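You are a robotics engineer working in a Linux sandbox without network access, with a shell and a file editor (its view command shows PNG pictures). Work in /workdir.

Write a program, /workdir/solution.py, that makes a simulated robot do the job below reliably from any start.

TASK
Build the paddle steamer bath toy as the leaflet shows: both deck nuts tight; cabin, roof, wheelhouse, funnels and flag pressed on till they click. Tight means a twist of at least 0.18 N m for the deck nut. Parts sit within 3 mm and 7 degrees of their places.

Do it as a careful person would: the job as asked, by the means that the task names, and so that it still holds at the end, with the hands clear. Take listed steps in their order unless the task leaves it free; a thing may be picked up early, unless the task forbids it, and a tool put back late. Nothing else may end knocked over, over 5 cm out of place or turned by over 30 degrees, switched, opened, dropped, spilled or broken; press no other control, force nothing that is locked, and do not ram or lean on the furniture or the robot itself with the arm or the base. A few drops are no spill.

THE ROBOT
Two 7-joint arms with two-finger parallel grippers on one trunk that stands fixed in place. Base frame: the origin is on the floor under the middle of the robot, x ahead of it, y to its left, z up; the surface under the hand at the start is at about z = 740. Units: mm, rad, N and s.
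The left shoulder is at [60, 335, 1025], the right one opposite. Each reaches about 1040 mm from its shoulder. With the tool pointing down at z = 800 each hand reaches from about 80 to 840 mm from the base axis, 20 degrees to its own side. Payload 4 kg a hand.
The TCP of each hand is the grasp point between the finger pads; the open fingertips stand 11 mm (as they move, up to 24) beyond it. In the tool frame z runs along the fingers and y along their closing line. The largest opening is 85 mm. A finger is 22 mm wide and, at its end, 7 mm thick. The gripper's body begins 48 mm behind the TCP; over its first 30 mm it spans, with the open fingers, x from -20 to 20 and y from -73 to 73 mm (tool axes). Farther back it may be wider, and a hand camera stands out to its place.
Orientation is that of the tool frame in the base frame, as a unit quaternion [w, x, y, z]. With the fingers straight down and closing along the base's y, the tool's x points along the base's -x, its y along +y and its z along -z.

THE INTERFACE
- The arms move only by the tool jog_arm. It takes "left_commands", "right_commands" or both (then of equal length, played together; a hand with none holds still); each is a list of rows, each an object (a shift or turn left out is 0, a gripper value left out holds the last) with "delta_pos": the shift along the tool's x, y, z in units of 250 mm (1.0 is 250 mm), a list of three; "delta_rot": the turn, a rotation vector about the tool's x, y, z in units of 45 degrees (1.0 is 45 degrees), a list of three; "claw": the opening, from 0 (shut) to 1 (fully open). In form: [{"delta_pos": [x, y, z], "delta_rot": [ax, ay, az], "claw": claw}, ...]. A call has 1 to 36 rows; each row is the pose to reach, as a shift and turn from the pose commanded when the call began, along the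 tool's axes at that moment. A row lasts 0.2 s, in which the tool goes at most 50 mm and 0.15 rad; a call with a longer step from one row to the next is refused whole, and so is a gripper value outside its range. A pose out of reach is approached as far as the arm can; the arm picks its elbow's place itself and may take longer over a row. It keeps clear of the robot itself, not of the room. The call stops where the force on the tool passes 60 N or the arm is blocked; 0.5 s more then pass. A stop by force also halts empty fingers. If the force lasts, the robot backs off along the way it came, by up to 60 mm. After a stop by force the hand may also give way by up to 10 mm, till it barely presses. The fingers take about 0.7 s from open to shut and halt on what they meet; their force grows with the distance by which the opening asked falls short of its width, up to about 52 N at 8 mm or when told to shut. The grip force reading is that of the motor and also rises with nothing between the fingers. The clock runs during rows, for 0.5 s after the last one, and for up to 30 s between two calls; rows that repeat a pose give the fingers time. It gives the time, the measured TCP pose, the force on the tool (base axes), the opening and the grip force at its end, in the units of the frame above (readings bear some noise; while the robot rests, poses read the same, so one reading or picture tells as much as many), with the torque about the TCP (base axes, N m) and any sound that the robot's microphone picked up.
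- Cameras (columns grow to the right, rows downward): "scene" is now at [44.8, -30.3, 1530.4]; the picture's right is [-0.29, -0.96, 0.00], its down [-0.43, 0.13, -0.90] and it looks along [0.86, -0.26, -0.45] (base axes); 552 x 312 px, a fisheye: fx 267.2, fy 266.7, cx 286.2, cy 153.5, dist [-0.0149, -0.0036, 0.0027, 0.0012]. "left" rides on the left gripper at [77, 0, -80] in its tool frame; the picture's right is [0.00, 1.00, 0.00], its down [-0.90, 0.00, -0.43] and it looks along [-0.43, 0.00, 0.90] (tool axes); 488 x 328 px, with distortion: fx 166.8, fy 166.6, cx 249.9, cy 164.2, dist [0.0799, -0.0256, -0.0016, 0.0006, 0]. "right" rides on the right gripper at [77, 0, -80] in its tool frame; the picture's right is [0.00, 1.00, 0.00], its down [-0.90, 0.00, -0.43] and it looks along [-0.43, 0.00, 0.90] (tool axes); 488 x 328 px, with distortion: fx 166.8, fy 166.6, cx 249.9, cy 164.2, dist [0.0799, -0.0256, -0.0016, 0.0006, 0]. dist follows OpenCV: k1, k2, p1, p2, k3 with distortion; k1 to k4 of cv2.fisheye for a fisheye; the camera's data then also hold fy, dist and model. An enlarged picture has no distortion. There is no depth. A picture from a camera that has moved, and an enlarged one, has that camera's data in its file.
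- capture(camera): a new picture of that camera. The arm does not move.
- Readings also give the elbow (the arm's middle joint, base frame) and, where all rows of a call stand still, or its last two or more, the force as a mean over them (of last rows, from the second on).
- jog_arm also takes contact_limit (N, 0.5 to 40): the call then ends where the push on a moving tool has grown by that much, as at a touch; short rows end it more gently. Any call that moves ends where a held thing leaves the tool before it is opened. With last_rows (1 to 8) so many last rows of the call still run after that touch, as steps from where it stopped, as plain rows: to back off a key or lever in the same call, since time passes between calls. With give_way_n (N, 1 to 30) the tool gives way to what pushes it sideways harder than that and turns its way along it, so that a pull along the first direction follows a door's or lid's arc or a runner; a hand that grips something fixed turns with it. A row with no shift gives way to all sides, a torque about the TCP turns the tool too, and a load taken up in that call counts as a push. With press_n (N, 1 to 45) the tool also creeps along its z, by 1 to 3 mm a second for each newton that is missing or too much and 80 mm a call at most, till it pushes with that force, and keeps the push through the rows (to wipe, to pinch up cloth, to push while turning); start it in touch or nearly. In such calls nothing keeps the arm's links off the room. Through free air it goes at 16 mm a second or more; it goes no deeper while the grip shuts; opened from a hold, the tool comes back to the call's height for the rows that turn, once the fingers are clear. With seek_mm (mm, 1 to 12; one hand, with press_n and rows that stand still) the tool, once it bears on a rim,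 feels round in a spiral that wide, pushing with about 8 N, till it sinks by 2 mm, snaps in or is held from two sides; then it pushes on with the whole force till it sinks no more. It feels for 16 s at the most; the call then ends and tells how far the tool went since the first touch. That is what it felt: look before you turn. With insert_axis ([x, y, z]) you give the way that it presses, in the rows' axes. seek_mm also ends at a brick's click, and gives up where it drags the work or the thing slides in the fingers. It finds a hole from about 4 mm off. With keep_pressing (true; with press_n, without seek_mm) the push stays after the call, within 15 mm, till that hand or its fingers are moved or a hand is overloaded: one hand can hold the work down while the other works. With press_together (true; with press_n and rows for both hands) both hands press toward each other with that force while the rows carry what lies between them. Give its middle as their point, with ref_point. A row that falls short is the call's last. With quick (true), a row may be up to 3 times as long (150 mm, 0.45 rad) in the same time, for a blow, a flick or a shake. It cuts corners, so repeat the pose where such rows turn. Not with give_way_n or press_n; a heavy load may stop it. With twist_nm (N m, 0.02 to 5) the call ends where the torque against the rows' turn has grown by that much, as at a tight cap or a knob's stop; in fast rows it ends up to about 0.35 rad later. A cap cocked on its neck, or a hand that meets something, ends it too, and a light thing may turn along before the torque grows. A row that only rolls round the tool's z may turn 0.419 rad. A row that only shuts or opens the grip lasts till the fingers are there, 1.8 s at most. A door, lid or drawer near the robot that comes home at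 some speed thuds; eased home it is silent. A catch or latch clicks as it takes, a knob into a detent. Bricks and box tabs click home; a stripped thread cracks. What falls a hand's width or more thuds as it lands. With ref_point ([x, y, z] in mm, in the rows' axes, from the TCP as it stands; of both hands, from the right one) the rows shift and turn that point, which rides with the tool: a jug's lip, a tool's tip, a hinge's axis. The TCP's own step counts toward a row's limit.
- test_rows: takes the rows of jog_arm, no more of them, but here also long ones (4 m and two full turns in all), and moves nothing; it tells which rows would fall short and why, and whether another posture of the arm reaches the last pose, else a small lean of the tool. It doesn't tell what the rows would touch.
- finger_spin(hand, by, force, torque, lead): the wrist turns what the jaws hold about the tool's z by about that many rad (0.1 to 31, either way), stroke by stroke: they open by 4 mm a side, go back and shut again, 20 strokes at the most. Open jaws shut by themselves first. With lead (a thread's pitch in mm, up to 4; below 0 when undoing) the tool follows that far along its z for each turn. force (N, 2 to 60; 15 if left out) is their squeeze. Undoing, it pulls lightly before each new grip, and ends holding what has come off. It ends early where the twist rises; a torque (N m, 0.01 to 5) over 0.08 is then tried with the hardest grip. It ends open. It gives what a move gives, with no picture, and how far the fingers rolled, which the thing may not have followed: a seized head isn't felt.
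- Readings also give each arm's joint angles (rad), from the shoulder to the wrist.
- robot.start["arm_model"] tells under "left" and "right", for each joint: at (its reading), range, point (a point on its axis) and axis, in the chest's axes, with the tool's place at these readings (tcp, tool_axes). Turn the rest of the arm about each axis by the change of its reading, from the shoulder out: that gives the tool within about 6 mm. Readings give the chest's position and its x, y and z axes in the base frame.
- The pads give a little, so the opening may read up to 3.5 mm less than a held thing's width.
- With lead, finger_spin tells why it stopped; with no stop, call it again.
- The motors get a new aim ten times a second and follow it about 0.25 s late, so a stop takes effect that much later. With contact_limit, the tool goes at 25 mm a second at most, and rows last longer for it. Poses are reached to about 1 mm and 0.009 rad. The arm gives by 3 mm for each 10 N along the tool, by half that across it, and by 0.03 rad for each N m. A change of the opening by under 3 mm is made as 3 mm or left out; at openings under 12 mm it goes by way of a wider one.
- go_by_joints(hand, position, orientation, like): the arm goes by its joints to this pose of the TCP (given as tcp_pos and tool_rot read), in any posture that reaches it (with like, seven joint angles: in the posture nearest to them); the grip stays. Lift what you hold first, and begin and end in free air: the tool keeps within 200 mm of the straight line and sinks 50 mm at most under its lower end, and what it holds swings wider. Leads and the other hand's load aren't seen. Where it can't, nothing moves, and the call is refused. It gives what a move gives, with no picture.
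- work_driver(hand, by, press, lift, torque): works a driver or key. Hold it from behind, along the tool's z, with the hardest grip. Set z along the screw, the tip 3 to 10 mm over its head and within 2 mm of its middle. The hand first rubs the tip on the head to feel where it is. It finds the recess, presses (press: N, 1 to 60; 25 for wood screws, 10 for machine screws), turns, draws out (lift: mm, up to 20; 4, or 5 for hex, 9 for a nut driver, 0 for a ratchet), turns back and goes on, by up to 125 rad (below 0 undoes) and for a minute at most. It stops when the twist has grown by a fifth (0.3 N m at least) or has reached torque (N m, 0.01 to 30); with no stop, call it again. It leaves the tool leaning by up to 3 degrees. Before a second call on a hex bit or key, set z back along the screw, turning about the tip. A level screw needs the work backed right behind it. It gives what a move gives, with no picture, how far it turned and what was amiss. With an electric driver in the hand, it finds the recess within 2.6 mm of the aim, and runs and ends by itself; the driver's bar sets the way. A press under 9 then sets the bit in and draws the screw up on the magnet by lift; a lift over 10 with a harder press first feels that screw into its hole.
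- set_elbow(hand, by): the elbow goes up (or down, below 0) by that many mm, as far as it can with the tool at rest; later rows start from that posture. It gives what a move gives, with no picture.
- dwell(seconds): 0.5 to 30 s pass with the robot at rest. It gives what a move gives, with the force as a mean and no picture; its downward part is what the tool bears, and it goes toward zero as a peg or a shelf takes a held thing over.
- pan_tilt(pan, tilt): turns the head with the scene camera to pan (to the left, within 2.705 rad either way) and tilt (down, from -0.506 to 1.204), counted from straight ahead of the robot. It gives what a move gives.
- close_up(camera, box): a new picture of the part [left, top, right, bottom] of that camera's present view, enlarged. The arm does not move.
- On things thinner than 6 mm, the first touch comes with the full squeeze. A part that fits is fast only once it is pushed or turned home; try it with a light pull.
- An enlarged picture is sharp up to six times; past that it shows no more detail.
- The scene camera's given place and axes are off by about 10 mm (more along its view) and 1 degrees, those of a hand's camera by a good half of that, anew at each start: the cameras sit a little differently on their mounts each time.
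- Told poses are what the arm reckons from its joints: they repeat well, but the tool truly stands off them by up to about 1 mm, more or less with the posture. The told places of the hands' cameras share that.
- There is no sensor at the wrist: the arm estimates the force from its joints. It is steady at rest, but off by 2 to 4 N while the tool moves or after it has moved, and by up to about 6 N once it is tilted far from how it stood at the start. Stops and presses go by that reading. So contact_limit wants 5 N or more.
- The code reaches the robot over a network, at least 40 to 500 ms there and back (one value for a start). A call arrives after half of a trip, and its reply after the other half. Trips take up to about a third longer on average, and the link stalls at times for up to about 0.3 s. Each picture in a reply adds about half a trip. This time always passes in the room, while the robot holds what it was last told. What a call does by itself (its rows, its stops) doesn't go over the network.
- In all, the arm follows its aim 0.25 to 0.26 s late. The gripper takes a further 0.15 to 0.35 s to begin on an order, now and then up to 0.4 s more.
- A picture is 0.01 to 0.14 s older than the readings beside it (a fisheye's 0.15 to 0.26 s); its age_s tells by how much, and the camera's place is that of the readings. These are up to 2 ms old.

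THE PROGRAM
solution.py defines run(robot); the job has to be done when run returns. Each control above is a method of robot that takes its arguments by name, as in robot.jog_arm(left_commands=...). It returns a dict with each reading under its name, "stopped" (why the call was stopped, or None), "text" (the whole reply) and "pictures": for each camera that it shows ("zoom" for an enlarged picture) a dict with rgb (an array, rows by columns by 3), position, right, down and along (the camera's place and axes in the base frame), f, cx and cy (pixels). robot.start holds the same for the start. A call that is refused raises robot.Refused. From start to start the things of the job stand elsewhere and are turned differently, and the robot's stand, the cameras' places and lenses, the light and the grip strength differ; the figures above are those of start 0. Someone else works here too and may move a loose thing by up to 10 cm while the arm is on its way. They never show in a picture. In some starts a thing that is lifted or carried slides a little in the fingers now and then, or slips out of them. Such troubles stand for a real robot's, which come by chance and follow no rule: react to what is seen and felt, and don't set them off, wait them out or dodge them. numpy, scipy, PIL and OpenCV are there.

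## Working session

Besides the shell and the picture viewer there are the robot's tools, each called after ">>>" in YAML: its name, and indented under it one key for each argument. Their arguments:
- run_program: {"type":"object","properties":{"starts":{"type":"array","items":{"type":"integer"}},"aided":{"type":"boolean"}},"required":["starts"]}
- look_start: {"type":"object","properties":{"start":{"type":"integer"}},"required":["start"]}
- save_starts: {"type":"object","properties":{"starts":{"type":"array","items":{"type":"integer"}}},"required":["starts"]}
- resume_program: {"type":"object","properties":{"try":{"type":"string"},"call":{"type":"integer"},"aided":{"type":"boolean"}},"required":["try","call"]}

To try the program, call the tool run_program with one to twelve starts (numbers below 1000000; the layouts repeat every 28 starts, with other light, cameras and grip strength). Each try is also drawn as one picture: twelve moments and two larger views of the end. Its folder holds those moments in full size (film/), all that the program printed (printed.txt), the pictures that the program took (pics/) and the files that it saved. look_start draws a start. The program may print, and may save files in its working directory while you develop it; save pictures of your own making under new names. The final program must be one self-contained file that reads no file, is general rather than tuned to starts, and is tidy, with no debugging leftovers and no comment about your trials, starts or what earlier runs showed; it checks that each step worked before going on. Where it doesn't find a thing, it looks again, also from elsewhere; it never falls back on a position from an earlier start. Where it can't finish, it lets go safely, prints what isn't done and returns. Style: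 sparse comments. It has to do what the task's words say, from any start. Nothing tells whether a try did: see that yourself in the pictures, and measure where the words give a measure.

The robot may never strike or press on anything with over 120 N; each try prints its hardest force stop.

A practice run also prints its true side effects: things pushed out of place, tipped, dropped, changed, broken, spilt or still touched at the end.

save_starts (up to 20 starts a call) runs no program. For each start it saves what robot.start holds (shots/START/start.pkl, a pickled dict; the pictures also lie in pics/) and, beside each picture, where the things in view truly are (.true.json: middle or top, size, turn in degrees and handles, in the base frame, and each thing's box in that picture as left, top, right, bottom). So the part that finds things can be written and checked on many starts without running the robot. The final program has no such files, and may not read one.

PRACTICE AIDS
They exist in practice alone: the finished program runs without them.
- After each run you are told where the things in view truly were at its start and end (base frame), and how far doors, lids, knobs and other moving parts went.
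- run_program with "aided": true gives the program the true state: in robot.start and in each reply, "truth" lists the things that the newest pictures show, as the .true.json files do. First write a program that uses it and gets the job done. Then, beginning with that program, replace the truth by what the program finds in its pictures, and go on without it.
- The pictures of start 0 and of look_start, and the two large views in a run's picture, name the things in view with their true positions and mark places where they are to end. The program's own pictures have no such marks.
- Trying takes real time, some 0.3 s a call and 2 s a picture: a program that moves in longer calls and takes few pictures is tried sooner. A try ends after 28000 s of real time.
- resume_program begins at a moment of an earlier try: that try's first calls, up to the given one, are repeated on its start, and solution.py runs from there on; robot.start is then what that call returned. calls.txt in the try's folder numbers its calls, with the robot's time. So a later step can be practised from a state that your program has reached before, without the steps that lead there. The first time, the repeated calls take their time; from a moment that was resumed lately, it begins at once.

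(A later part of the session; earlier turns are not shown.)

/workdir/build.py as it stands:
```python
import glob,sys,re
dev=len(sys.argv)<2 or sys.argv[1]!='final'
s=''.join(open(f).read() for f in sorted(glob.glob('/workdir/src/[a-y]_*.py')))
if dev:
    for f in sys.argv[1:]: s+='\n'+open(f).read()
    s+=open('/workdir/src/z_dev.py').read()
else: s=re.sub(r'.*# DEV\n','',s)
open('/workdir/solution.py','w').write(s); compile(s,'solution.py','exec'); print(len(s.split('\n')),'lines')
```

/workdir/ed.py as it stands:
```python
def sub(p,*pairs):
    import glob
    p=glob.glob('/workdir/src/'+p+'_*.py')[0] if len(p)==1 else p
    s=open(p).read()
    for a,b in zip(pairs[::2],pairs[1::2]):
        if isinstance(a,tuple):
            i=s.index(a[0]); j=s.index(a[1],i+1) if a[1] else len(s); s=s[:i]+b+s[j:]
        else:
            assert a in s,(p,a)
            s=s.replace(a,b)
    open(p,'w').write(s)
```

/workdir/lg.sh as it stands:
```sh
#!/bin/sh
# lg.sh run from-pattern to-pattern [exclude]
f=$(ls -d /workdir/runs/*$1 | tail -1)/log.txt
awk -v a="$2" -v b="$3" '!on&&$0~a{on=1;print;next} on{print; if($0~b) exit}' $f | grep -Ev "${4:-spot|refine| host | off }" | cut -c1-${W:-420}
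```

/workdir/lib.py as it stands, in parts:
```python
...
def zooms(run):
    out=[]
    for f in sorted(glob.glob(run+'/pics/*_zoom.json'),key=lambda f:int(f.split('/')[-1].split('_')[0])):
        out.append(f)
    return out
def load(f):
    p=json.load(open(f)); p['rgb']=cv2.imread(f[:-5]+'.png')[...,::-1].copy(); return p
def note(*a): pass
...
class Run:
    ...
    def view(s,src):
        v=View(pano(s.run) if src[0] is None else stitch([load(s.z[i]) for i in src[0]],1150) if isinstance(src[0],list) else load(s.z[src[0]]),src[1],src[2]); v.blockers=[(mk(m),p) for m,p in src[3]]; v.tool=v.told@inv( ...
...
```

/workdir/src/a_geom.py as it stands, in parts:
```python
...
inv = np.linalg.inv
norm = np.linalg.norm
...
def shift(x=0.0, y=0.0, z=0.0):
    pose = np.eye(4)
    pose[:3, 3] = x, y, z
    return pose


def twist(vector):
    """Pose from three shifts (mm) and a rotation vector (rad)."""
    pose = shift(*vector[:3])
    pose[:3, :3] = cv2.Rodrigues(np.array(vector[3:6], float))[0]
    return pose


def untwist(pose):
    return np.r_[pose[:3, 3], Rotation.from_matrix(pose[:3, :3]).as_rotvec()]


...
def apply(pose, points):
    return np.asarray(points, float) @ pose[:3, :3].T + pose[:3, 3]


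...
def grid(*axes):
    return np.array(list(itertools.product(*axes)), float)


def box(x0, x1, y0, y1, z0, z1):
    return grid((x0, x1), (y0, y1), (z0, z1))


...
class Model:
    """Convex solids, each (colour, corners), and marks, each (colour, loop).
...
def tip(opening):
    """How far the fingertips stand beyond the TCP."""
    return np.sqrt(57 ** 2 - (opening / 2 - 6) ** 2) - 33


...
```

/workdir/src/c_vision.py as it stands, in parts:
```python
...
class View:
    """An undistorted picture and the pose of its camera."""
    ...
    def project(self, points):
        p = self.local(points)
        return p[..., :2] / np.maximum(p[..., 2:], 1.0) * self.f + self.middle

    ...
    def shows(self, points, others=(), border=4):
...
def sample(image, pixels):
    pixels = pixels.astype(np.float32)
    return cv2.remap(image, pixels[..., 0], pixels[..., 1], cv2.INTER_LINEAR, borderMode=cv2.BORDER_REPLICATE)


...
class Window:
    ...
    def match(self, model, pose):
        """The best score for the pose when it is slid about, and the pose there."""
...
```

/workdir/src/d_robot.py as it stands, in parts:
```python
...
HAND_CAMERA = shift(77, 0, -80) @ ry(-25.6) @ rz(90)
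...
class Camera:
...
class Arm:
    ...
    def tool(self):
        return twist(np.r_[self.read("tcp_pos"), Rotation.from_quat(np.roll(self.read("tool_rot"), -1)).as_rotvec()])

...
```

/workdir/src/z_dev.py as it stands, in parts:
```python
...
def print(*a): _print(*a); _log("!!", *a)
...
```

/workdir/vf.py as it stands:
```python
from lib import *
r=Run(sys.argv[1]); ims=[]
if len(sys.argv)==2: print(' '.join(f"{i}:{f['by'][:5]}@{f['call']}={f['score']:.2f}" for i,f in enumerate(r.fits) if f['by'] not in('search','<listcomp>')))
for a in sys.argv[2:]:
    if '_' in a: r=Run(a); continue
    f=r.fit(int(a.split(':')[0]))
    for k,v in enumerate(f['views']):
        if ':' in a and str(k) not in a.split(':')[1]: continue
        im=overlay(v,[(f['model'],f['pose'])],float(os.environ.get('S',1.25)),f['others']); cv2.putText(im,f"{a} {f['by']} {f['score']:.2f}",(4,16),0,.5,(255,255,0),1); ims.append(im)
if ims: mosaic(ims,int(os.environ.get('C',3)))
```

```bash
cd /workdir; cat > t6.py <<'EOF'
from lib import *
for d in sorted(glob.glob("runs/032*")):
    tcp = {}
    for l in open(d + "/log.txt"):
        m = re.match(r"  c(\d+) \w+ (\w) (?:\S+=\S+ )*(\S+) (\S+) (\S+) F", l)
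        if m: tcp[int(m[1])] = (m[2], np.array(m.groups()[2:], float))
    rows = {"l": [], "r": []}
    for f in zooms(d):
        n = int(f.split("/")[-1].split("_")[0]); p = json.load(open(f))
        if n - 1 in tcp and p["position"][2] < 1400:
            told = twist(np.r_[p["position"], Rotation.from_matrix(np.c_[p["right"], p["down"], p["along"]]).as_rotvec()]) @ inv(HAND_CAMERA)
            e = told[:3, 3] - tcp[n - 1][1]
            if norm(e) < 15: rows[tcp[n - 1][0]].append((told[:3, :3], e))
    for h, r in rows.items():
        A = np.vstack([np.c_[np.eye(3), R] for R, e in r]); b = np.concatenate([e for R, e in r]); v = np.linalg.lstsq(A, b)[0]
        print(d[-3:], h, len(r), "base", v[:3].round(1), "tool", v[3:].round(1), "rms %.2f" % np.std(A @ v - b), "first three", np.mean([e @ R for R, e in r[:3]], 0).round(1))
EOF
python3 t6.py
```

```text
201 l 3 base [ -5.4   4.1 -17.7] tool [  5.3   8.4 -14.9] rms 6.67 first three [0.3 0.9 0.9]
201 r 2 base [-359.5 -112.5 -890.2] tool [ 282.8  253.6 -899.2] rms 0.08 first three [  0.   -0.5 -10.5]
202 l 7 base [-23.8   7.2 157.2] tool [  1.3 -24.2 147.5] rms 2.58 first three [ 1.6 -0.6 -6.9]
202 r 3 base [-1784.   -235.9   207. ] tool [1414.1 1111.9  199.1] rms 0.18 first three [ -0.8   0.7 -11.9]
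205 l 4 base [-7458.4  1255.  -8252.3] tool [ 2661.3  7090.8 -8250.9] rms 0.59 first three [ -0.7  -3.3 -11.4]
205 r 10 base [  3.1  -4.1 822.1] tool [ -0.2  -2.4 821.4] rms 5.87 first three [  1.2   0.6 -11.4]
208 l 6 base [-0.5  0.4 -0.2] tool [-0.4  0.7 -7.3] rms 4.67 first three [-0.4  0.3 -1.6]
208 r 4 base [ -25.8   40.  1995.4] tool [ -16.3   41.5 1991.1] rms 2.94 first three [ 0.6  0.5 -6.5]
213 l 5 base [ -103.1  -274.9 -1306.4] tool [  346.9   261.  -1273.1] rms 1.49 first three [-0.7 -2.1 -6. ]
213 r 8 base [  -1.5    0.3 -123.1] tool [   0.6    0.2 -130.9] rms 4.88 first three [-0.6 -0.5 -2.2]
217 l 7 base [-619.8 -937.3  164.1] tool [1097.3 -235.4  156.9] rms 0.53 first three [-0.8 -1.8 -8.1]
217 r 5 base [-0.1  0.1  1.1] tool [-1.2 -0.3 -6.6] rms 2.71 first three [ -1.3  -0.1 -10. ]
222 l 7 base [-4.1  2.8 28.2] tool [ 1.9 -0.1 19.4] rms 0.99 first three [ 0.3  3.9 -8. ]
222 r 7 base [0.6 2.5 1.9] tool [1.3 1.3 0.2] rms 3.72 first three [ 2.5  3.8 -5.1]
227 l 17 base [-2.5  4.3 20. ] tool [-5.4 -3.6 20.9] rms 3.74 first three [ 0.4 -0.1  1.5]
227 r 7 base [ 0.8  2.2 -4.8] tool [ -0.8   0.8 -10.1] rms 3.24 first three [-2.5  0.  -8.7]
```

```bash
cd /workdir && head -24 runs/032_start227/calls.txt | cut -c1-100; sed -n 1,12p runs/032_start227/log.txt | cut -c1-80
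```

```text
1 1.1 s pan_tilt
2 8.3 s go_by_joints
3 15.9 s go_by_joints
4 16.0 s close_up
5 16.1 s close_up
6 16.1 s close_up
7 18.9 s test_rows
8 26.0 s jog_arm
9 26.1 s close_up
10 26.2 s close_up
11 27.7 s test_rows
12 32.0 s jog_arm
13 32.1 s close_up
14 33.9 s test_rows
15 38.4 s jog_arm
16 38.5 s close_up
17 40.0 s test_rows
18 47.7 s jog_arm
19 47.8 s test_rows
20 53.2 s jog_arm
21 53.2 s close_up
22 53.3 s close_up
23 55.8 s test_rows
24 60.4 s jog_arm
  c1 pan r pan=0.00 tilt=0.83 424.8 -174.5 1072.0 F 0 0 0 o 85.3 0 
  c2 go_ l 290.2 590.6 959.9 F -0 1 1 o 85.3 0 
  c3 go_ r 289.5 -589.8 960.0 F 1 1 -1 o 85.3 0 
#1 spot leaflet 0.80 1.00 <857.8 149.4 739.8 r -2.2 2.4 -2.1>
#3 spot hull 0.81 1.00 <670.1 174.7 739.4 h -53.2 2.3 -36.4>
  c8 jog r 634.3 132.0 898.5 F 0 0 -1 o 85.3 0 
#5 spot hull 0.85 0.83 <693.1 152.3 741.5 h -55.4 0.3 73.1>
  c12 jog r 621.5 89.4 901.4 F 0 0 0 o 85.3 0 
#7 spot hull 0.88 1.00 <693.4 152.3 741.9 h -55.4 0.6 130.8>
  c15 jog r 654.1 112.4 902.2 F 0 1 -1 o 85.3 0 
#8 spot hull 0.82 0.99 <693.6 153.1 741.7 h -55.3 0.9 -151.2>
#8 mount right <1.9 -1.6 2.0 r -0.2 -0.5 -0.0> <693.5 153.0 740.0 h -55.6 0.0 0.
```

```bash
cd /workdir && python3 - <<'EOF'
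from ed import sub
sub('t6.py', '    for f in zooms(d):\n        n = int(f.split("/")[-1].split("_")[0]); p', '    for f, n in zip(zooms(d), [int(l.split()[0]) for l in open(d + "/calls.txt") if "close_up" in l]):\n        p')
EOF
python3 t6.py
```

```text
201 l 63 base [-0.2  1.3  0.6] tool [0.1 0.1 0.2] rms 0.17 first three [-0.1 -0.6 -0.6]
201 r 82 base [-0.4  0.9  1.1] tool [0.2 0.  0.3] rms 0.17 first three [ 0.3 -0.3 -0.8]
202 l 58 base [-0.  -0.9  0.5] tool [ 0.1 -0.   0.3] rms 0.16 first three [ 0.2  0.2 -0.2]
202 r 82 base [ 0.2 -0.6  0.9] tool [ 0.1 -0.   0.2] rms 0.18 first three [ 0.2  0.3 -0.8]
205 l 39 base [0.5 0.9 0.3] tool [0.1 0.1 0. ] rms 0.16 first three [ 0.1 -0.5 -0.3]
205 r 107 base [0.1 0.7 0.9] tool [0.1 0.  0.2] rms 0.17 first three [ 0.3 -0.1 -0.4]
208 l 74 base [0.7 0.6 0.4] tool [0.1 0.  0.2] rms 0.15 first three [ 0.1 -0.4 -0.3]
208 r 70 base [0.3 0.6 0.9] tool [0.1 0.  0.2] rms 0.17 first three [ 0.3 -0.2 -0.4]
213 l 43 base [-0.3  0.7  0.6] tool [ 0.  -0.   0.4] rms 0.15 first three [-0.1 -0.2 -0.4]
213 r 122 base [-0.4  0.4  0.8] tool [ 0.1 -0.   0.2] rms 0.15 first three [ 0.3 -0.4 -0.5]
217 l 44 base [-0.2  0.7  0.2] tool [0.1 0.1 0. ] rms 0.15 first three [ 0.1 -0.2 -0.3]
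217 r 105 base [-0.3  0.4  0.8] tool [0.1 0.  0.2] rms 0.17 first three [ 0.2 -0.  -0.6]
222 l 37 base [ 0.6 -0.3  0.6] tool [ 0.1 -0.   0.4] rms 0.18 first three [ 0.4 -0.  -0.1]
222 r 119 base [ 0.5 -0.   0.7] tool [ 0.1 -0.   0.2] rms 0.18 first three [ 0.4  0.1 -0.4]
227 l 77 base [0.7 0.9 0.6] tool [-2.6 -0.1  5.7] rms 0.16 first three [-2.3 -0.6  5.2]
227 r 33 base [0.4 0.9 1.2] tool [0.1 0.  0.3] rms 0.18 first three [ 0.8 -0.2 -0.4]
```

```bash
cd /workdir && python3 - <<'EOF'
from ed import sub
sub('d', "        self.camera = Camera(link, name)\n", "        self.camera, self.bracket = Camera(link, name), HAND_CAMERA\n",
 "inv(self.tool @ HAND_CAMERA @ self.camera.mount)", "inv(self.tool @ self.bracket @ self.camera.mount)",
 "        view.tool = view.told @ inv(HAND_CAMERA)\n", "        view.tool, view.reading = view.told @ inv(self.bracket), self.tool\n",
 "    def look(self, points, margin=8.0):", '''    def measure_bracket(self, views):
        """Finds the camera's told place on the hand. Spun views tell it apart from the small offset in the tool's readings."""
        axes = np.vstack([np.c_[view.tool[:3, :3], np.eye(3, 2)] for view in views])
        gaps = np.concatenate([(view.tool - view.reading)[:3, 3] - [0, 0, 0.5] for view in views])
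        self.bracket = shift(*np.linalg.lstsq(axes, gaps, rcond=None)[0][:3]) @ self.bracket

    def look(self, points, margin=8.0):''')
sub('c', "        self.blockers = []\n", "        self.tool, self.reading, self.blockers = None, None, []\n")
sub('f', "sights.append((view.told, inv(view.pose) @ fit.pose))\n", "sights.append((view, inv(view.pose) @ fit.pose))\n        arm.measure_bracket([view for view, _ in sights])\n",
 "apply(told @ twist(v) @ seen, corners) - hull for told, seen in sights", "apply(view.told @ twist(v) @ seen, corners) - hull for view, seen in sights",
 'note("mount", arm.name, twist(v),', 'note("mount", arm.name, arm.bracket[:3, 3], twist(v),')
EOF
python3 build.py; W=170 ./lg.sh 032_start222 "ACTION bring cabin roof" "Trying" | head -20; grep -h "mount" runs/0{24,25,28,29,30,32}*/log.txt | awk '{print $6}' | sort -n | tr '\n' ' '
```

```text
2044 lines
#257 ACTION bring cabin roof 1105.2
#257 plan cabin roof right True 0.09 52 66 66 [711.4 -248.0 765.8 0.00 -0.01 0.00 86.2] [598.1 -25.2 839.5 -0.00 0.00 0.00 58.8]
  c452 jog l 288.9 589.6 961.2 F 0 -2 1 o 85.2 0 
  c454 jog r 711.4 -247.6 816.0 F -1 1 -0 o 85.2 0 
#264 plan cabin roof right True -0.38 52 66 66 [712.3 -248.0 766.2 -0.00 -0.00 -0.00 86.3] [598.1 -25.2 839.5 -0.00 0.00 0.00 58.8]
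  c456 jog r 711.5 -247.7 816.2 F -1 2 -0 o 66.5 0 
  c457 jog r 712.5 -247.8 800.4 F -1 -1 1 o 66.5 0 
  c458 jog r contact=7 712.5 -248.1 777.3 F -2 -2 2 o 66.5 1 TOUCH
!! Trying again: the fingers met something above the cabin roof
-19.5 -13.2 -13.1 -11.8 -10.2 -10.2 -9.6 -9.3 -9.3 -8.8 -8.6 -8.3 -8.2 -8.2 -7.1 -5.7 -5.2 -4.9 -4.7 -4.7 -4.7 -4.6 -4.5 -3.8 -3.0 -2.9 -2.8 -2.7 -2.6 -2.3 -2.1 -2.0 -2.0 -2.0 -1.5 -1.5 -1.5 -1.5 -1.5 -1.4 -1.3 -1.3 -1.2 -0.9 -0.8 -0.4 -0.0 -0.0 0.2 0.4 0.4 0.4 0.5 1.0 1.0 1.2 1.3 1.3 1.8 1.8 2.0 2.1 2.1 2.3 2.4 2.4 2.4 2.5 2.8 2.8 2.9 3.0 3.0 3.1 3.1 3.5 4.1 4.2 4.8 4.8 4.9 5.6 5.8 5.8 6.0 6.1 6.3 6.4 8.6 9.2 9.6 10.2 11.3 11.6 12.0 13.5 15.0 15.4 
```

>>> save_starts:
  starts: [300,301,302,303,304,305,306,307,308,309,310,311,312,313,314,315,316,317,318,319]

```text
shots/300: start.pkl, pics/000_scene.true.json, pics/000_right.true.json, pics/000_left.true.json
shots/301: start.pkl, pics/000_scene.true.json, pics/000_right.true.json, pics/000_left.true.json
shots/302: start.pkl, pics/000_scene.true.json, pics/000_right.true.json, pics/000_left.true.json
shots/303: start.pkl, pics/000_scene.true.json, pics/000_right.true.json, pics/000_left.true.json
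shots/304: start.pkl, pics/000_scene.true.json, pics/000_right.true.json, pics/000_left.true.json
shots/305: start.pkl, pics/000_scene.true.json, pics/000_right.true.json, pics/000_left.true.json
shots/306: start.pkl, pics/000_scene.true.json, pics/000_right.true.json, pics/000_left.true.json
shots/307: start.pkl, pics/000_scene.true.json, pics/000_right.true.json, pics/000_left.true.json
shots/308: start.pkl, pics/000_scene.true.json, pics/000_right.true.json, pics/000_left.true.json
shots/309: start.pkl, pics/000_scene.true.json, pics/000_right.true.json, pics/000_left.true.json
shots/310: start.pkl, pics/000_scene.true.json, pics/000_right.true.json, pics/000_left.true.json
shots/311: start.pkl, pics/000_scene.true.json, pics/000_right.true.json, pics/000_left.true.json
shots/312: start.pkl, pics/000_scene.true.json, pics/000_right.true.json, pics/000_left.true.json
shots/313: start.pkl, pics/000_scene.true.json, pics/000_right.true.json, pics/000_left.true.json
shots/314: start.pkl, pics/000_scene.true.json, pics/000_right.true.json, pics/000_left.true.json
shots/315: start.pkl, pics/000_scene.true.json, pics/000_right.true.json, pics/000_left.true.json
shots/316: start.pkl, pics/000_scene.true.json, pics/000_right.true.json, pics/000_left.true.json
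shots/317: start.pkl, pics/000_scene.true.json, pics/000_right.true.json, pics/000_left.true.json
shots/318: start.pkl, pics/000_scene.true.json, pics/000_right.true.json, pics/000_left.true.json
shots/319: start.pkl, pics/000_scene.true.json, pics/000_right.true.json, pics/000_left.true.json
```

>>> save_starts:
  starts: [320,321,322,323,324,325,326,327,328,329,330,331,332,333,334,335,336,337,338,339]

```text
shots/320: start.pkl, pics/000_scene.true.json, pics/000_right.true.json, pics/000_left.true.json
shots/321: start.pkl, pics/000_scene.true.json, pics/000_right.true.json, pics/000_left.true.json
shots/322: start.pkl, pics/000_scene.true.json, pics/000_right.true.json, pics/000_left.true.json
shots/323: start.pkl, pics/000_scene.true.json, pics/000_right.true.json, pics/000_left.true.json
shots/324: start.pkl, pics/000_scene.true.json, pics/000_right.true.json, pics/000_left.true.json
shots/325: start.pkl, pics/000_scene.true.json, pics/000_right.true.json, pics/000_left.true.json
shots/326: start.pkl, pics/000_scene.true.json, pics/000_right.true.json, pics/000_left.true.json
shots/327: start.pkl, pics/000_scene.true.json, pics/000_right.true.json, pics/000_left.true.json
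shots/328: start.pkl, pics/000_scene.true.json, pics/000_right.true.json, pics/000_left.true.json
shots/329: start.pkl, pics/000_scene.true.json, pics/000_right.true.json, pics/000_left.true.json
shots/330: start.pkl, pics/000_scene.true.json, pics/000_right.true.json, pics/000_left.true.json
shots/331: start.pkl, pics/000_scene.true.json, pics/000_right.true.json, pics/000_left.true.json
shots/332: start.pkl, pics/000_scene.true.json, pics/000_right.true.json, pics/000_left.true.json
shots/333: start.pkl, pics/000_scene.true.json, pics/000_right.true.json, pics/000_left.true.json
shots/334: start.pkl, pics/000_scene.true.json, pics/000_right.true.json, pics/000_left.true.json
shots/335: start.pkl, pics/000_scene.true.json, pics/000_right.true.json, pics/000_left.true.json
shots/336: start.pkl, pics/000_scene.true.json, pics/000_right.true.json, pics/000_left.true.json
shots/337: start.pkl, pics/000_scene.true.json, pics/000_right.true.json, pics/000_left.true.json
shots/338: start.pkl, pics/000_scene.true.json, pics/000_right.true.json, pics/000_left.true.json
shots/339: start.pkl, pics/000_scene.true.json, pics/000_right.true.json, pics/000_left.true.json
```

>>> save_starts:
  starts: [340,341,342,343,344,345,346,347,348,349,350,351,352,353,354,355,356,357,358,359]

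```text
shots/340: start.pkl, pics/000_scene.true.json, pics/000_right.true.json, pics/000_left.true.json
shots/341: start.pkl, pics/000_scene.true.json, pics/000_right.true.json, pics/000_left.true.json
shots/342: start.pkl, pics/000_scene.true.json, pics/000_right.true.json, pics/000_left.true.json
shots/343: start.pkl, pics/000_scene.true.json, pics/000_right.true.json, pics/000_left.true.json
shots/344: start.pkl, pics/000_scene.true.json, pics/000_right.true.json, pics/000_left.true.json
shots/345: start.pkl, pics/000_scene.true.json, pics/000_right.true.json, pics/000_left.true.json
shots/346: start.pkl, pics/000_scene.true.json, pics/000_right.true.json, pics/000_left.true.json
shots/347: start.pkl, pics/000_scene.true.json, pics/000_right.true.json, pics/000_left.true.json
shots/348: start.pkl, pics/000_scene.true.json, pics/000_right.true.json, pics/000_left.true.json
shots/349: start.pkl, pics/000_scene.true.json, pics/000_right.true.json, pics/000_left.true.json
shots/350: start.pkl, pics/000_scene.true.json, pics/000_right.true.json, pics/000_left.true.json
shots/351: start.pkl, pics/000_scene.true.json, pics/000_right.true.json, pics/000_left.true.json
shots/352: start.pkl, pics/000_scene.true.json, pics/000_right.true.json, pics/000_left.true.json
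shots/353: start.pkl, pics/000_scene.true.json, pics/000_right.true.json, pics/000_left.true.json
shots/354: start.pkl, pics/000_scene.true.json, pics/000_right.true.json, pics/000_left.true.json
shots/355: start.pkl, pics/000_scene.true.json, pics/000_right.true.json, pics/000_left.true.json
shots/356: start.pkl, pics/000_scene.true.json, pics/000_right.true.json, pics/000_left.true.json
shots/357: start.pkl, pics/000_scene.true.json, pics/000_right.true.json, pics/000_left.true.json
shots/358: start.pkl, pics/000_scene.true.json, pics/000_right.true.json, pics/000_left.true.json
shots/359: start.pkl, pics/000_scene.true.json, pics/000_right.true.json, pics/000_left.true.json
```

```bash
cd /workdir && cat > t7.py <<'EOF'
from lib import *
y, z = 42.5, tip(85)
fingers = Model([("dark", box(-11, 11, s * y, s * (y + 7), z - 37.5, z)) for s in (1, -1)], spacing=1.5)
rows = []
for k in [227, *range(300, 360)]:
    s = pickle.load(open(f"shots/{k}/start.pkl", "rb"))
    for n in ("left", "right"):
        tool = twist(np.r_[s[n + "_tcp_pos"], Rotation.from_quat(np.roll(s[n + "_tool_rot"], -1)).as_rotvec()])
        p = s["pictures"][n]; v = View(p)
        e = untwist(inv(tool) @ v.told @ inv(HAND_CAMERA)) * [1, 1, 1, 57, 57, 57]
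        pts = grid(range(540, 860, 10), range(-560, 561, 10), [740]); c = sample(v.rgb, v.project(pts)[None])[0][v.shows(pts, border=30)]
        col = np.median(c, 0) if len(c) > 100 else np.full(3, np.nan)
        g = p["rgb"].astype(float).mean(2); lap = np.abs(cv2.Laplacian(g, -1))
        rows.append((k, n[0], norm(e[:3] - [0, 0, -.5]), norm(e[3:]), col.mean(), col[0] / col[2], col[1] * 2 / (col[0] + col[2]), np.median(lap), np.percentile(lap, 99.5) / g.mean(), (p["rgb"].max(2) > 250).mean()))
for i, name in enumerate("bracket turn bright warm green noise sharp clipped".split()):
    o = sorted((r for r in rows if np.isfinite(r[2 + i])), key=lambda r: r[2 + i]); f = lambda rs: " ".join(f"{r[0]}{r[1]}:{r[2+i]:.2f}" for r in rs)
    print(name, f(o[:5]), "...", f(o[len(o) // 2:][:1]), "...", f(o[-6:]))
EOF
python3 t7.py; S=1.3 python3 vf.py 032_start222 264
```

```text
bracket 313r:0.41 331r:0.41 336r:0.51 352r:0.52 303r:0.54 ... 304l:0.96 ... 357l:1.50 321l:1.53 314l:1.53 342l:1.75 340r:4.36 227l:6.56
turn 320l:0.03 338l:0.05 315r:0.05 309l:0.06 313r:0.06 ... 343l:0.14 ... 357r:0.25 342l:0.25 342r:0.25 322r:0.25 339l:0.27 329l:0.28
bright 351r:114.49 340r:117.47 355r:117.60 353r:117.68 300r:122.01 ... 304r:151.41 ... 354l:187.69 347l:189.35 357l:189.91 349l:190.79 330r:192.63 312r:202.44
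warm 305r:0.97 330r:0.97 227r:1.00 324r:1.01 348r:1.01 ... 349l:1.19 ... 352r:1.33 354r:1.36 318r:1.39 326l:1.39 357r:1.45 340r:1.51
green 354r:0.95 303l:0.97 358l:0.97 348l:0.97 304l:0.97 ... 357l:1.02 ... 311r:1.12 356r:1.14 300r:1.14 345r:1.15 324r:1.16 305r:1.18
noise 319r:1.67 306l:2.00 318r:2.00 329r:2.00 339l:2.00 ... 326r:3.00 ... 308l:5.67 302l:5.67 327l:5.67 359r:5.67 313l:6.00 307l:6.00
sharp 311r:0.32 315r:0.32 348r:0.32 306l:0.33 344l:0.33 ... 318r:0.71 ... 351r:1.27 330l:1.30 357r:1.32 356r:1.44 343l:1.45 349r:1.59
clipped 301l:0.00 302r:0.00 303l:0.00 304l:0.00 308l:0.00 ... 305r:0.00 ... 314r:0.05 309l:0.05 347l:0.06 330r:0.09 357l:0.12 312r:0.14
```

View /workdir/pics/m.png

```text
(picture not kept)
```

>>> run_program:
  starts: [227,340,312,357,330,307,351,311]

```text
start 227: the program ran to its end; ended at 1733 s after 877 calls; force stops 0; side effects: none; picture: runs/037_start227/film.png
truly, at the start (base frame, mm): steamer hull middle [698.0, 144.0, 770.0], turned -55.0 degrees; ballast block middle [577.0, 367.0, 757.0], turned -90.0 degrees; paddle wheel axle middle [713.0, 395.0, 773.0], turned -89.0 degrees; steamer deck middle [665.0, 506.0, 754.0], turned 1.0 degrees; steamer mast middle [725.0, -298.0, 793.0], turned -90.0 degrees; lookout basket middle [630.0, -52.0, 747.0], turned 115.0 degrees; steamer rudder middle [560.0, -294.0, 751.0], turned 58.0 degrees; deck nut middle [577.0, -128.0, 752.0], turned -90.0 degrees; deck nut middle [582.0, -207.0, 752.0], turned 93.0 degrees; steamer cabin middle [775.0, -220.0, 762.0], turned 84.0 degrees; cabin roof middle [705.0, -158.0, 754.0], turned -90.0 degrees; steamer wheelhouse middle [979.0, -176.0, 753.0], turned 46.0 degrees; steamer funnel middle [722.0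, -58.0, 751.0], turned 108.0 degrees; steamer funnel middle [631.0, -253.0, 755.0], turned -146.0 degrees; mast flag middle [678.0, -251.0, 748.0], turned -19.0 degrees; grey toy tray middle [667.0, 454.0, 745.0], turned -89.0 degrees
truly, at the end (base frame, mm): steamer hull middle [576.0, 124.0, 770.0], turned -108.0 degrees; ballast block middle [586.0, 154.0, 758.0], turned 72.0 degrees; paddle wheel axle middle [570.0, 103.0, 773.0], turned -108.0 degrees; steamer deck middle [579.0, 132.0, 792.0], turned -107.0 degrees; steamer mast middle [613.0, 239.0, 836.0], turned -50.0 degrees; lookout basket middle [613.0, 239.0, 854.0], turned -32.0 degrees; steamer rudder middle [530.0, -22.0, 771.0], turned -107.0 degrees; deck nut middle [600.0, 200.0, 795.0], turned 167.0 degrees; deck nut middle [548.0, 34.0, 795.0], turned 155.0 degrees; steamer cabin middle [575.0, 117.0, 805.0], turned 73.0 degrees; cabin roof middle [575.0, 117.0, 828.0], turned -107.0 degrees; steamer wheelhouse middle [585.0, 149.0, 841.0], turned 72.0 degrees; steamer funnel middle [565.0, 85.0, 850.0], turned -168.0 degrees; steamer funnel middle [574.0, 116.0, 850.0], turned 148.0 degrees; mast flag middle [610.0, 229.0, 880.0], turned -108.0 degrees
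Trying again: the fingers missed the wheelhouse
The steamer is built.

start 340: the program ran to its end; ended at 1816 s after 874 calls; force stops 0; side effects: none; picture: runs/037_start340/film.png
truly, at the start (base frame, mm): steamer hull middle [683.0, -6.0, 770.0], turned 39.0 degrees; ballast block middle [610.0, 209.0, 757.0], turned 174.0 degrees; paddle wheel axle middle [733.0, 235.0, 773.0], turned -93.0 degrees; steamer deck middle [693.0, 349.0, 754.0], turned -3.0 degrees; steamer mast middle [725.0, -448.0, 793.0], turned -90.0 degrees; lookout basket middle [694.0, -448.0, 751.0], turned -93.0 degrees; steamer rudder middle [575.0, -407.0, 750.0], turned 40.0 degrees; deck nut middle [584.0, -193.0, 748.0], turned 115.0 degrees; deck nut middle [566.0, -304.0, 752.0], turned -171.0 degrees; steamer cabin middle [788.0, -308.0, 762.0], turned -90.0 degrees; cabin roof middle [705.0, -308.0, 754.0], turned -90.0 degrees; steamer wheelhouse middle [874.0, -327.0, 753.0], turned -33.0 degrees; steamer funnel middle [635.0, -278.0, 766.0], turned -90.0 degrees; steamer funnel middle [719.0, -399.0, 755.0], turned -172.0 degrees; mast flag middle [676.0, -395.0, 748.0], turned -153.0 degrees; green toy tray middle [685.0, -360.0, 760.0], turned -90.0 degrees
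truly, at the end (base frame, mm): steamer hull middle [627.0, -18.0, 770.0], turned -74.0 degrees; ballast block middle [618.0, 11.0, 758.0], turned 106.0 degrees; paddle wheel axle middle [633.0, -39.0, 773.0], turned -74.0 degrees; steamer deck middle [626.0, -11.0, 792.0], turned -74.0 degrees; steamer mast middle [594.0, 96.0, 836.0], turned 49.0 degrees; lookout basket middle [594.0, 96.0, 854.0], turned -162.0 degrees; steamer rudder middle [669.0, -165.0, 771.0], turned -75.0 degrees; deck nut middle [653.0, -109.0, 795.0], turned -175.0 degrees; deck nut middle [605.0, 59.0, 795.0], turned -67.0 degrees; steamer cabin middle [630.0, -26.0, 805.0], turned -74.0 degrees; cabin roof middle [630.0, -26.0, 828.0], turned -74.0 degrees; steamer wheelhouse middle [621.0, 6.0, 841.0], turned 106.0 degrees; steamer funnel middle [630.0, -28.0, 850.0], turned -74.0 degrees; steamer funnel middle [639.0, -58.0, 850.0], turned -179.0 degrees; mast flag middle [597.0, 87.0, 880.0], turned -74.0 degrees
The steamer is built.

start 312: the program ran to its end; ended at 1735 s after 875 calls; force stops 0; side effects: none; picture: runs/037_start312/film.png
truly, at the start (base frame, mm): steamer hull middle [683.0, -6.0, 770.0], turned 39.0 degrees; ballast block middle [610.0, 209.0, 757.0], turned 174.0 degrees; paddle wheel axle middle [733.0, 235.0, 773.0], turned -93.0 degrees; steamer deck middle [693.0, 349.0, 754.0], turned -3.0 degrees; steamer mast middle [725.0, -448.0, 793.0], turned -90.0 degrees; lookout basket middle [694.0, -448.0, 751.0], turned -93.0 degrees; steamer rudder middle [575.0, -407.0, 750.0], turned 40.0 degrees; deck nut middle [584.0, -193.0, 748.0], turned 115.0 degrees; deck nut middle [566.0, -304.0, 752.0], turned -171.0 degrees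; steamer cabin middle [788.0, -308.0, 762.0], turned -90.0 degrees; cabin roof middle [705.0, -308.0, 754.0], turned -90.0 degrees; steamer wheelhouse middle [874.0, -327.0, 753.0], turned -33.0 degrees; steamer funnel middle [635.0, -278.0, 766.0], turned -90.0 degrees; steamer funnel middle [719.0, -399.0, 755.0], turned -172.0 degrees; mast flag middle [676.0, -395.0, 748.0], turned -153.0 degrees; grey toy tray middle [691.0, 297.0, 745.0], turned -93.0 degrees
truly, at the end (base frame, mm): steamer hull middle [624.0, -10.0, 770.0], turned -75.0 degrees; ballast block middle [617.0, 19.0, 758.0], turned -75.0 degrees; paddle wheel axle middle [630.0, -32.0, 773.0], turned -75.0 degrees; steamer deck middle [623.0, -3.0, 792.0], turned -75.0 degrees; steamer mast middle [594.0, 105.0, 836.0], turned 103.0 degrees; lookout basket middle [593.0, 105.0, 854.0], turned 120.0 degrees; steamer rudder middle [664.0, -157.0, 771.0], turned -74.0 degrees; deck nut middle [649.0, -101.0, 795.0], turned 157.0 degrees; deck nut middle [604.0, 67.0, 795.0], turned -73.0 degrees; steamer cabin middle [627.0, -18.0, 805.0], turned 105.0 degrees; cabin roof middle [627.0, -18.0, 828.0], turned -75.0 degrees; steamer wheelhouse middle [618.0, 14.0, 841.0], turned 105.0 degrees; steamer funnel middle [627.0, -20.0, 850.0], turned 16.0 degrees; steamer funnel middle [636.0, -51.0, 850.0], turned -172.0 degrees; mast flag middle [596.0, 95.0, 880.0], turned -75.0 degrees
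Trying again: the left arm stopped in row 6 (left hand): the held thing left the tool; the commanded pose is now the measured one
Trying again: the left arm stopped in row 7 (left hand): the held thing left the tool; the commanded pose is now the measured one
The steamer is built.

start 357: the program ran to its end; ended at 1635 s after 833 calls; force stops 0; side effects: none; picture: runs/037_start357/film.png
truly, at the start (base frame, mm): steamer hull middle [665.0, -64.0, 770.0], turned -22.0 degrees; ballast block middle [586.0, 226.0, 757.0], turned 84.0 degrees; paddle wheel axle middle [737.0, 232.0, 771.0], turned 34.0 degrees; steamer deck middle [674.0, 368.0, 754.0], turned 7.0 degrees; steamer mast middle [715.0, -398.0, 793.0], turned -91.0 degrees; lookout basket middle [572.0, -275.0, 751.0], turned 174.0 degrees; steamer rudder middle [584.0, -333.0, 750.0], turned -131.0 degrees; deck nut middle [597.0, -206.0, 752.0], turned 51.0 degrees; deck nut middle [665.0, -394.0, 752.0], turned -40.0 degrees; steamer cabin middle [781.0, -260.0, 762.0], turned -91.0 degrees; cabin roof middle [698.0, -258.0, 754.0], turned -91.0 degrees; steamer wheelhouse middle [886.0, -322.0, 753.0], turned 101.0 degrees; steamer funnel middle [753.0, -340.0, 755.0], turned 103.0 degrees; steamer funnel middle [695.0, -338.0, 755.0], turned -138.0 degrees; mast flag middle [609.0, -280.0, 748.0], turned 10.0 degrees; grey toy tray middle [681.0, 317.0, 745.0], turned -83.0 degrees
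truly, at the end (base frame, mm): steamer hull middle [611.0, -8.0, 770.0], turned -121.0 degrees; ballast block middle [627.0, 19.0, 758.0], turned -121.0 degrees; paddle wheel axle middle [599.0, -27.0, 773.0], turned -121.0 degrees; steamer deck middle [615.0, -1.0, 792.0], turned -122.0 degrees; steamer mast middle [675.0, 94.0, 836.0], turned -165.0 degrees; lookout basket middle [675.0, 94.0, 854.0], turned 64.0 degrees; steamer rudder middle [532.0, -139.0, 771.0], turned -118.0 degrees; deck nut middle [652.0, 60.0, 795.0], turned -8.0 degrees; deck nut middle [562.0, -88.0, 795.0], turned 139.0 degrees; steamer cabin middle [607.0, -14.0, 805.0], turned 58.0 degrees; cabin roof middle [607.0, -14.0, 828.0], turned -122.0 degrees; steamer wheelhouse middle [625.0, 15.0, 841.0], turned 58.0 degrees; steamer funnel middle [590.0, -42.0, 850.0], turned 179.0 degrees; steamer funnel middle [606.0, -15.0, 850.0], turned 178.0 degrees; mast flag middle [669.0, 86.0, 880.0], turned -122.0 degrees
The steamer is built.

start 330: the program ran to its end; ended at 1561 s after 686 calls; force stops 0; side effects: none; picture: runs/037_start330/film.png
truly, at the start (base frame, mm): steamer hull middle [718.0, 66.0, 770.0], turned 9.0 degrees; ballast block middle [640.0, 319.0, 757.0], turned -8.0 degrees; paddle wheel axle middle [769.0, 332.0, 773.0], turned -93.0 degrees; steamer deck middle [728.0, 446.0, 754.0], turned -3.0 degrees; steamer mast middle [775.0, -348.0, 793.0], turned -90.0 degrees; lookout basket middle [659.0, -275.0, 751.0], turned -132.0 degrees; steamer rudder middle [620.0, -321.0, 749.0], turned -85.0 degrees; deck nut middle [636.0, -87.0, 748.0], turned 168.0 degrees; deck nut middle [640.0, -223.0, 752.0], turned -29.0 degrees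; steamer cabin middle [838.0, -208.0, 762.0], turned -90.0 degrees; cabin roof middle [755.0, -208.0, 754.0], turned -90.0 degrees; steamer wheelhouse middle [843.0, -320.0, 757.0], turned -90.0 degrees; steamer funnel middle [685.0, -178.0, 766.0], turned -90.0 degrees; steamer funnel middle [719.0, -110.0, 751.0], turned -79.0 degrees; mast flag middle [710.0, -313.0, 748.0], turned 149.0 degrees; green toy tray middle [735.0, -260.0, 760.0], turned -90.0 degrees
truly, at the end (base frame, mm): steamer hull middle [664.0, 116.0, 770.0], turned -123.0 degrees; ballast block middle [681.0, 142.0, 758.0], turned -122.0 degrees; paddle wheel axle middle [653.0, 97.0, 773.0], turned -123.0 degrees; steamer deck middle [668.0, 122.0, 792.0], turned -123.0 degrees; steamer mast middle [790.0, -350.0, 793.0], turned -90.0 degrees; lookout basket middle [676.0, -276.0, 751.0], turned -132.0 degrees; steamer rudder middle [637.0, -322.0, 749.0], turned -86.0 degrees; deck nut middle [613.0, 36.0, 795.0], turned -59.0 degrees; deck nut middle [707.0, 183.0, 795.0], turned 31.0 degrees; steamer cabin middle [660.0, 109.0, 805.0], turned 57.0 degrees; cabin roof middle [744.0, -449.0, 750.0], turned -90.0 degrees; steamer wheelhouse middle [860.0, -322.0, 757.0], turned -90.0 degrees; steamer funnel middle [703.0, -179.0, 766.0], turned -90.0 degrees; steamer funnel middle [719.0, -110.0, 751.0], turned -79.0 degrees; mast flag middle [727.0, -314.0, 748.0], turned 149.0 degrees
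Trying again: no grasp brings the cabin roof to its place
Trying again: no grasp brings the cabin roof to its place
Trying again: no grasp brings the cabin roof to its place
Stopped: no grasp brings the cabin roof to its place. Not done: cabin roof, wheelhouse, funnel, funnel, mast, lookout basket, flag, rudder, last check of the catches.

start 307: the program ran to its end; ended at 1611 s after 812 calls; force stops 0; side effects: none; picture: runs/037_start307/film.png
truly, at the start (base frame, mm): steamer hull middle [675.0, -78.0, 770.0], turned -4.0 degrees; ballast block middle [571.0, 105.0, 753.0], turned 23.0 degrees; paddle wheel axle middle [699.0, 139.0, 771.0], turned -17.0 degrees; steamer deck middle [674.0, 337.0, 754.0], turned -6.0 degrees; steamer mast middle [725.0, -448.0, 793.0], turned -90.0 degrees; lookout basket middle [660.0, -444.0, 751.0], turned -93.0 degrees; steamer rudder middle [598.0, -446.0, 771.0], turned 0.0 degrees; deck nut middle [577.0, -278.0, 752.0], turned -90.0 degrees; deck nut middle [609.0, -207.0, 748.0], turned -157.0 degrees; steamer cabin middle [882.0, -392.0, 758.0], turned -58.0 degrees; cabin roof middle [705.0, -308.0, 754.0], turned -90.0 degrees; steamer wheelhouse middle [774.0, -384.0, 757.0], turned -99.0 degrees; steamer funnel middle [671.0, -205.0, 751.0], turned -36.0 degrees; steamer funnel middle [636.0, -303.0, 755.0], turned -63.0 degrees; mast flag middle [643.0, -264.0, 748.0], turned -156.0 degrees; green toy tray middle [685.0, -360.0, 760.0], turned -90.0 degrees
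truly, at the end (base frame, mm): steamer hull middle [590.0, -53.0, 770.0], turned -107.0 degrees; ballast block middle [599.0, -23.0, 758.0], turned 73.0 degrees; paddle wheel axle middle [583.0, -74.0, 773.0], turned -107.0 degrees; steamer deck middle [592.0, -45.0, 792.0], turned -107.0 degrees; steamer mast middle [625.0, 62.0, 836.0], turned -13.0 degrees; lookout basket middle [624.0, 62.0, 854.0], turned 27.0 degrees; steamer rudder middle [545.0, -199.0, 771.0], turned -107.0 degrees; deck nut middle [563.0, -143.0, 795.0], turned 31.0 degrees; deck nut middle [612.0, 24.0, 795.0], turned 165.0 degrees; steamer cabin middle [588.0, -59.0, 805.0], turned 73.0 degrees; cabin roof middle [588.0, -59.0, 828.0], turned -107.0 degrees; steamer wheelhouse middle [598.0, -28.0, 841.0], turned -107.0 degrees; steamer funnel middle [588.0, -61.0, 850.0], turned 178.0 degrees; steamer funnel middle [578.0, -92.0, 850.0], turned -167.0 degrees; mast flag middle [622.0, 53.0, 880.0], turned -107.0 degrees
Trying again: the fingers missed the flag
The steamer is built.

start 351: the program ran to its end; ended at 1840 s after 845 calls; force stops 0; side effects: none; picture: runs/037_start351/film.png
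truly, at the start (base frame, mm): steamer hull middle [663.0, 127.0, 770.0], turned -176.0 degrees; ballast block middle [605.0, 317.0, 757.0], turned -70.0 degrees; paddle wheel axle middle [734.0, 295.0, 773.0], turned -97.0 degrees; steamer deck middle [702.0, 412.0, 754.0], turned -7.0 degrees; steamer mast middle [725.0, -298.0, 793.0], turned -90.0 degrees; lookout basket middle [577.0, -244.0, 751.0], turned -90.0 degrees; steamer rudder middle [572.0, -1.0, 745.0], turned -50.0 degrees; deck nut middle [589.0, -138.0, 752.0], turned -104.0 degrees; deck nut middle [595.0, -198.0, 752.0], turned -164.0 degrees; steamer cabin middle [788.0, -158.0, 762.0], turned -90.0 degrees; cabin roof middle [705.0, -158.0, 754.0], turned -90.0 degrees; steamer wheelhouse middle [800.0, -241.0, 757.0], turned 11.0 degrees; steamer funnel middle [735.0, -60.0, 751.0], turned 172.0 degrees; steamer funnel middle [637.0, -62.0, 751.0], turned 73.0 degrees; mast flag middle [741.0, -267.0, 748.0], turned 107.0 degrees
truly, at the end (base frame, mm): steamer hull middle [614.0, 90.0, 770.0], turned -123.0 degrees; ballast block middle [630.0, 115.0, 758.0], turned -123.0 degrees; paddle wheel axle middle [601.0, 72.0, 773.0], turned -123.0 degrees; steamer deck middle [619.0, 97.0, 792.0], turned -123.0 degrees; steamer mast middle [680.0, 191.0, 836.0], turned -108.0 degrees; lookout basket middle [680.0, 191.0, 854.0], turned -128.0 degrees; steamer rudder middle [531.0, -38.0, 771.0], turned -124.0 degrees; deck nut middle [657.0, 157.0, 795.0], turned 104.0 degrees; deck nut middle [563.0, 11.0, 795.0], turned -144.0 degrees; steamer cabin middle [610.0, 85.0, 805.0], turned -123.0 degrees; cabin roof middle [610.0, 85.0, 828.0], turned -123.0 degrees; steamer wheelhouse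 middle [628.0, 112.0, 841.0], turned 57.0 degrees; steamer funnel middle [609.0, 83.0, 850.0], turned 167.0 degrees; steamer funnel middle [592.0, 56.0, 850.0], turned -152.0 degrees; mast flag middle [674.0, 183.0, 880.0], turned -124.0 degrees
The steamer is built.

start 311: the program ran to its end; ended at 1804 s after 842 calls; force stops 0; side effects: none; picture: runs/037_start311/film.png
truly, at the start (base frame, mm): steamer hull middle [698.0, 144.0, 770.0], turned -55.0 degrees; ballast block middle [577.0, 367.0, 757.0], turned -90.0 degrees; paddle wheel axle middle [713.0, 395.0, 773.0], turned -89.0 degrees; steamer deck middle [665.0, 506.0, 754.0], turned 1.0 degrees; steamer mast middle [725.0, -298.0, 793.0], turned -90.0 degrees; lookout basket middle [630.0, -52.0, 747.0], turned 115.0 degrees; steamer rudder middle [560.0, -294.0, 751.0], turned 58.0 degrees; deck nut middle [577.0, -128.0, 752.0], turned -90.0 degrees; deck nut middle [582.0, -207.0, 752.0], turned 93.0 degrees; steamer cabin middle [775.0, -220.0, 762.0], turned 84.0 degrees; cabin roof middle [705.0, -158.0, 754.0], turned -90.0 degrees; steamer wheelhouse middle [979.0, -176.0, 753.0], turned 46.0 degrees; steamer funnel middle [722.0, -58.0, 751.0], turned 108.0 degrees; steamer funnel middle [631.0, -253.0, 755.0], turned -146.0 degrees; mast flag middle [678.0, -251.0, 748.0], turned -19.0 degrees; grey toy tray middle [667.0, 454.0, 745.0], turned -89.0 degrees
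truly, at the end (base frame, mm): steamer hull middle [573.0, 124.0, 770.0], turned -107.0 degrees; ballast block middle [582.0, 153.0, 758.0], turned -106.0 degrees; paddle wheel axle middle [566.0, 103.0, 773.0], turned -107.0 degrees; steamer deck middle [576.0, 131.0, 792.0], turned -106.0 degrees; steamer mast middle [608.0, 238.0, 836.0], turned -147.0 degrees; lookout basket middle [608.0, 239.0, 854.0], turned -121.0 degrees; steamer rudder middle [530.0, -22.0, 771.0], turned -107.0 degrees; deck nut middle [546.0, 34.0, 795.0], turned -25.0 degrees; deck nut middle [596.0, 201.0, 795.0], turned 12.0 degrees; steamer cabin middle [572.0, 117.0, 805.0], turned 74.0 degrees; cabin roof middle [572.0, 117.0, 828.0], turned -107.0 degrees; steamer wheelhouse middle [581.0, 148.0, 841.0], turned 74.0 degrees; steamer funnel middle [562.0, 84.0, 850.0], turned -166.0 degrees; steamer funnel middle [571.0, 115.0, 850.0], turned 149.0 degrees; mast flag middle [605.0, 229.0, 880.0], turned -106.0 degrees
Trying again: the fingers missed the wheelhouse
The steamer is built.
```

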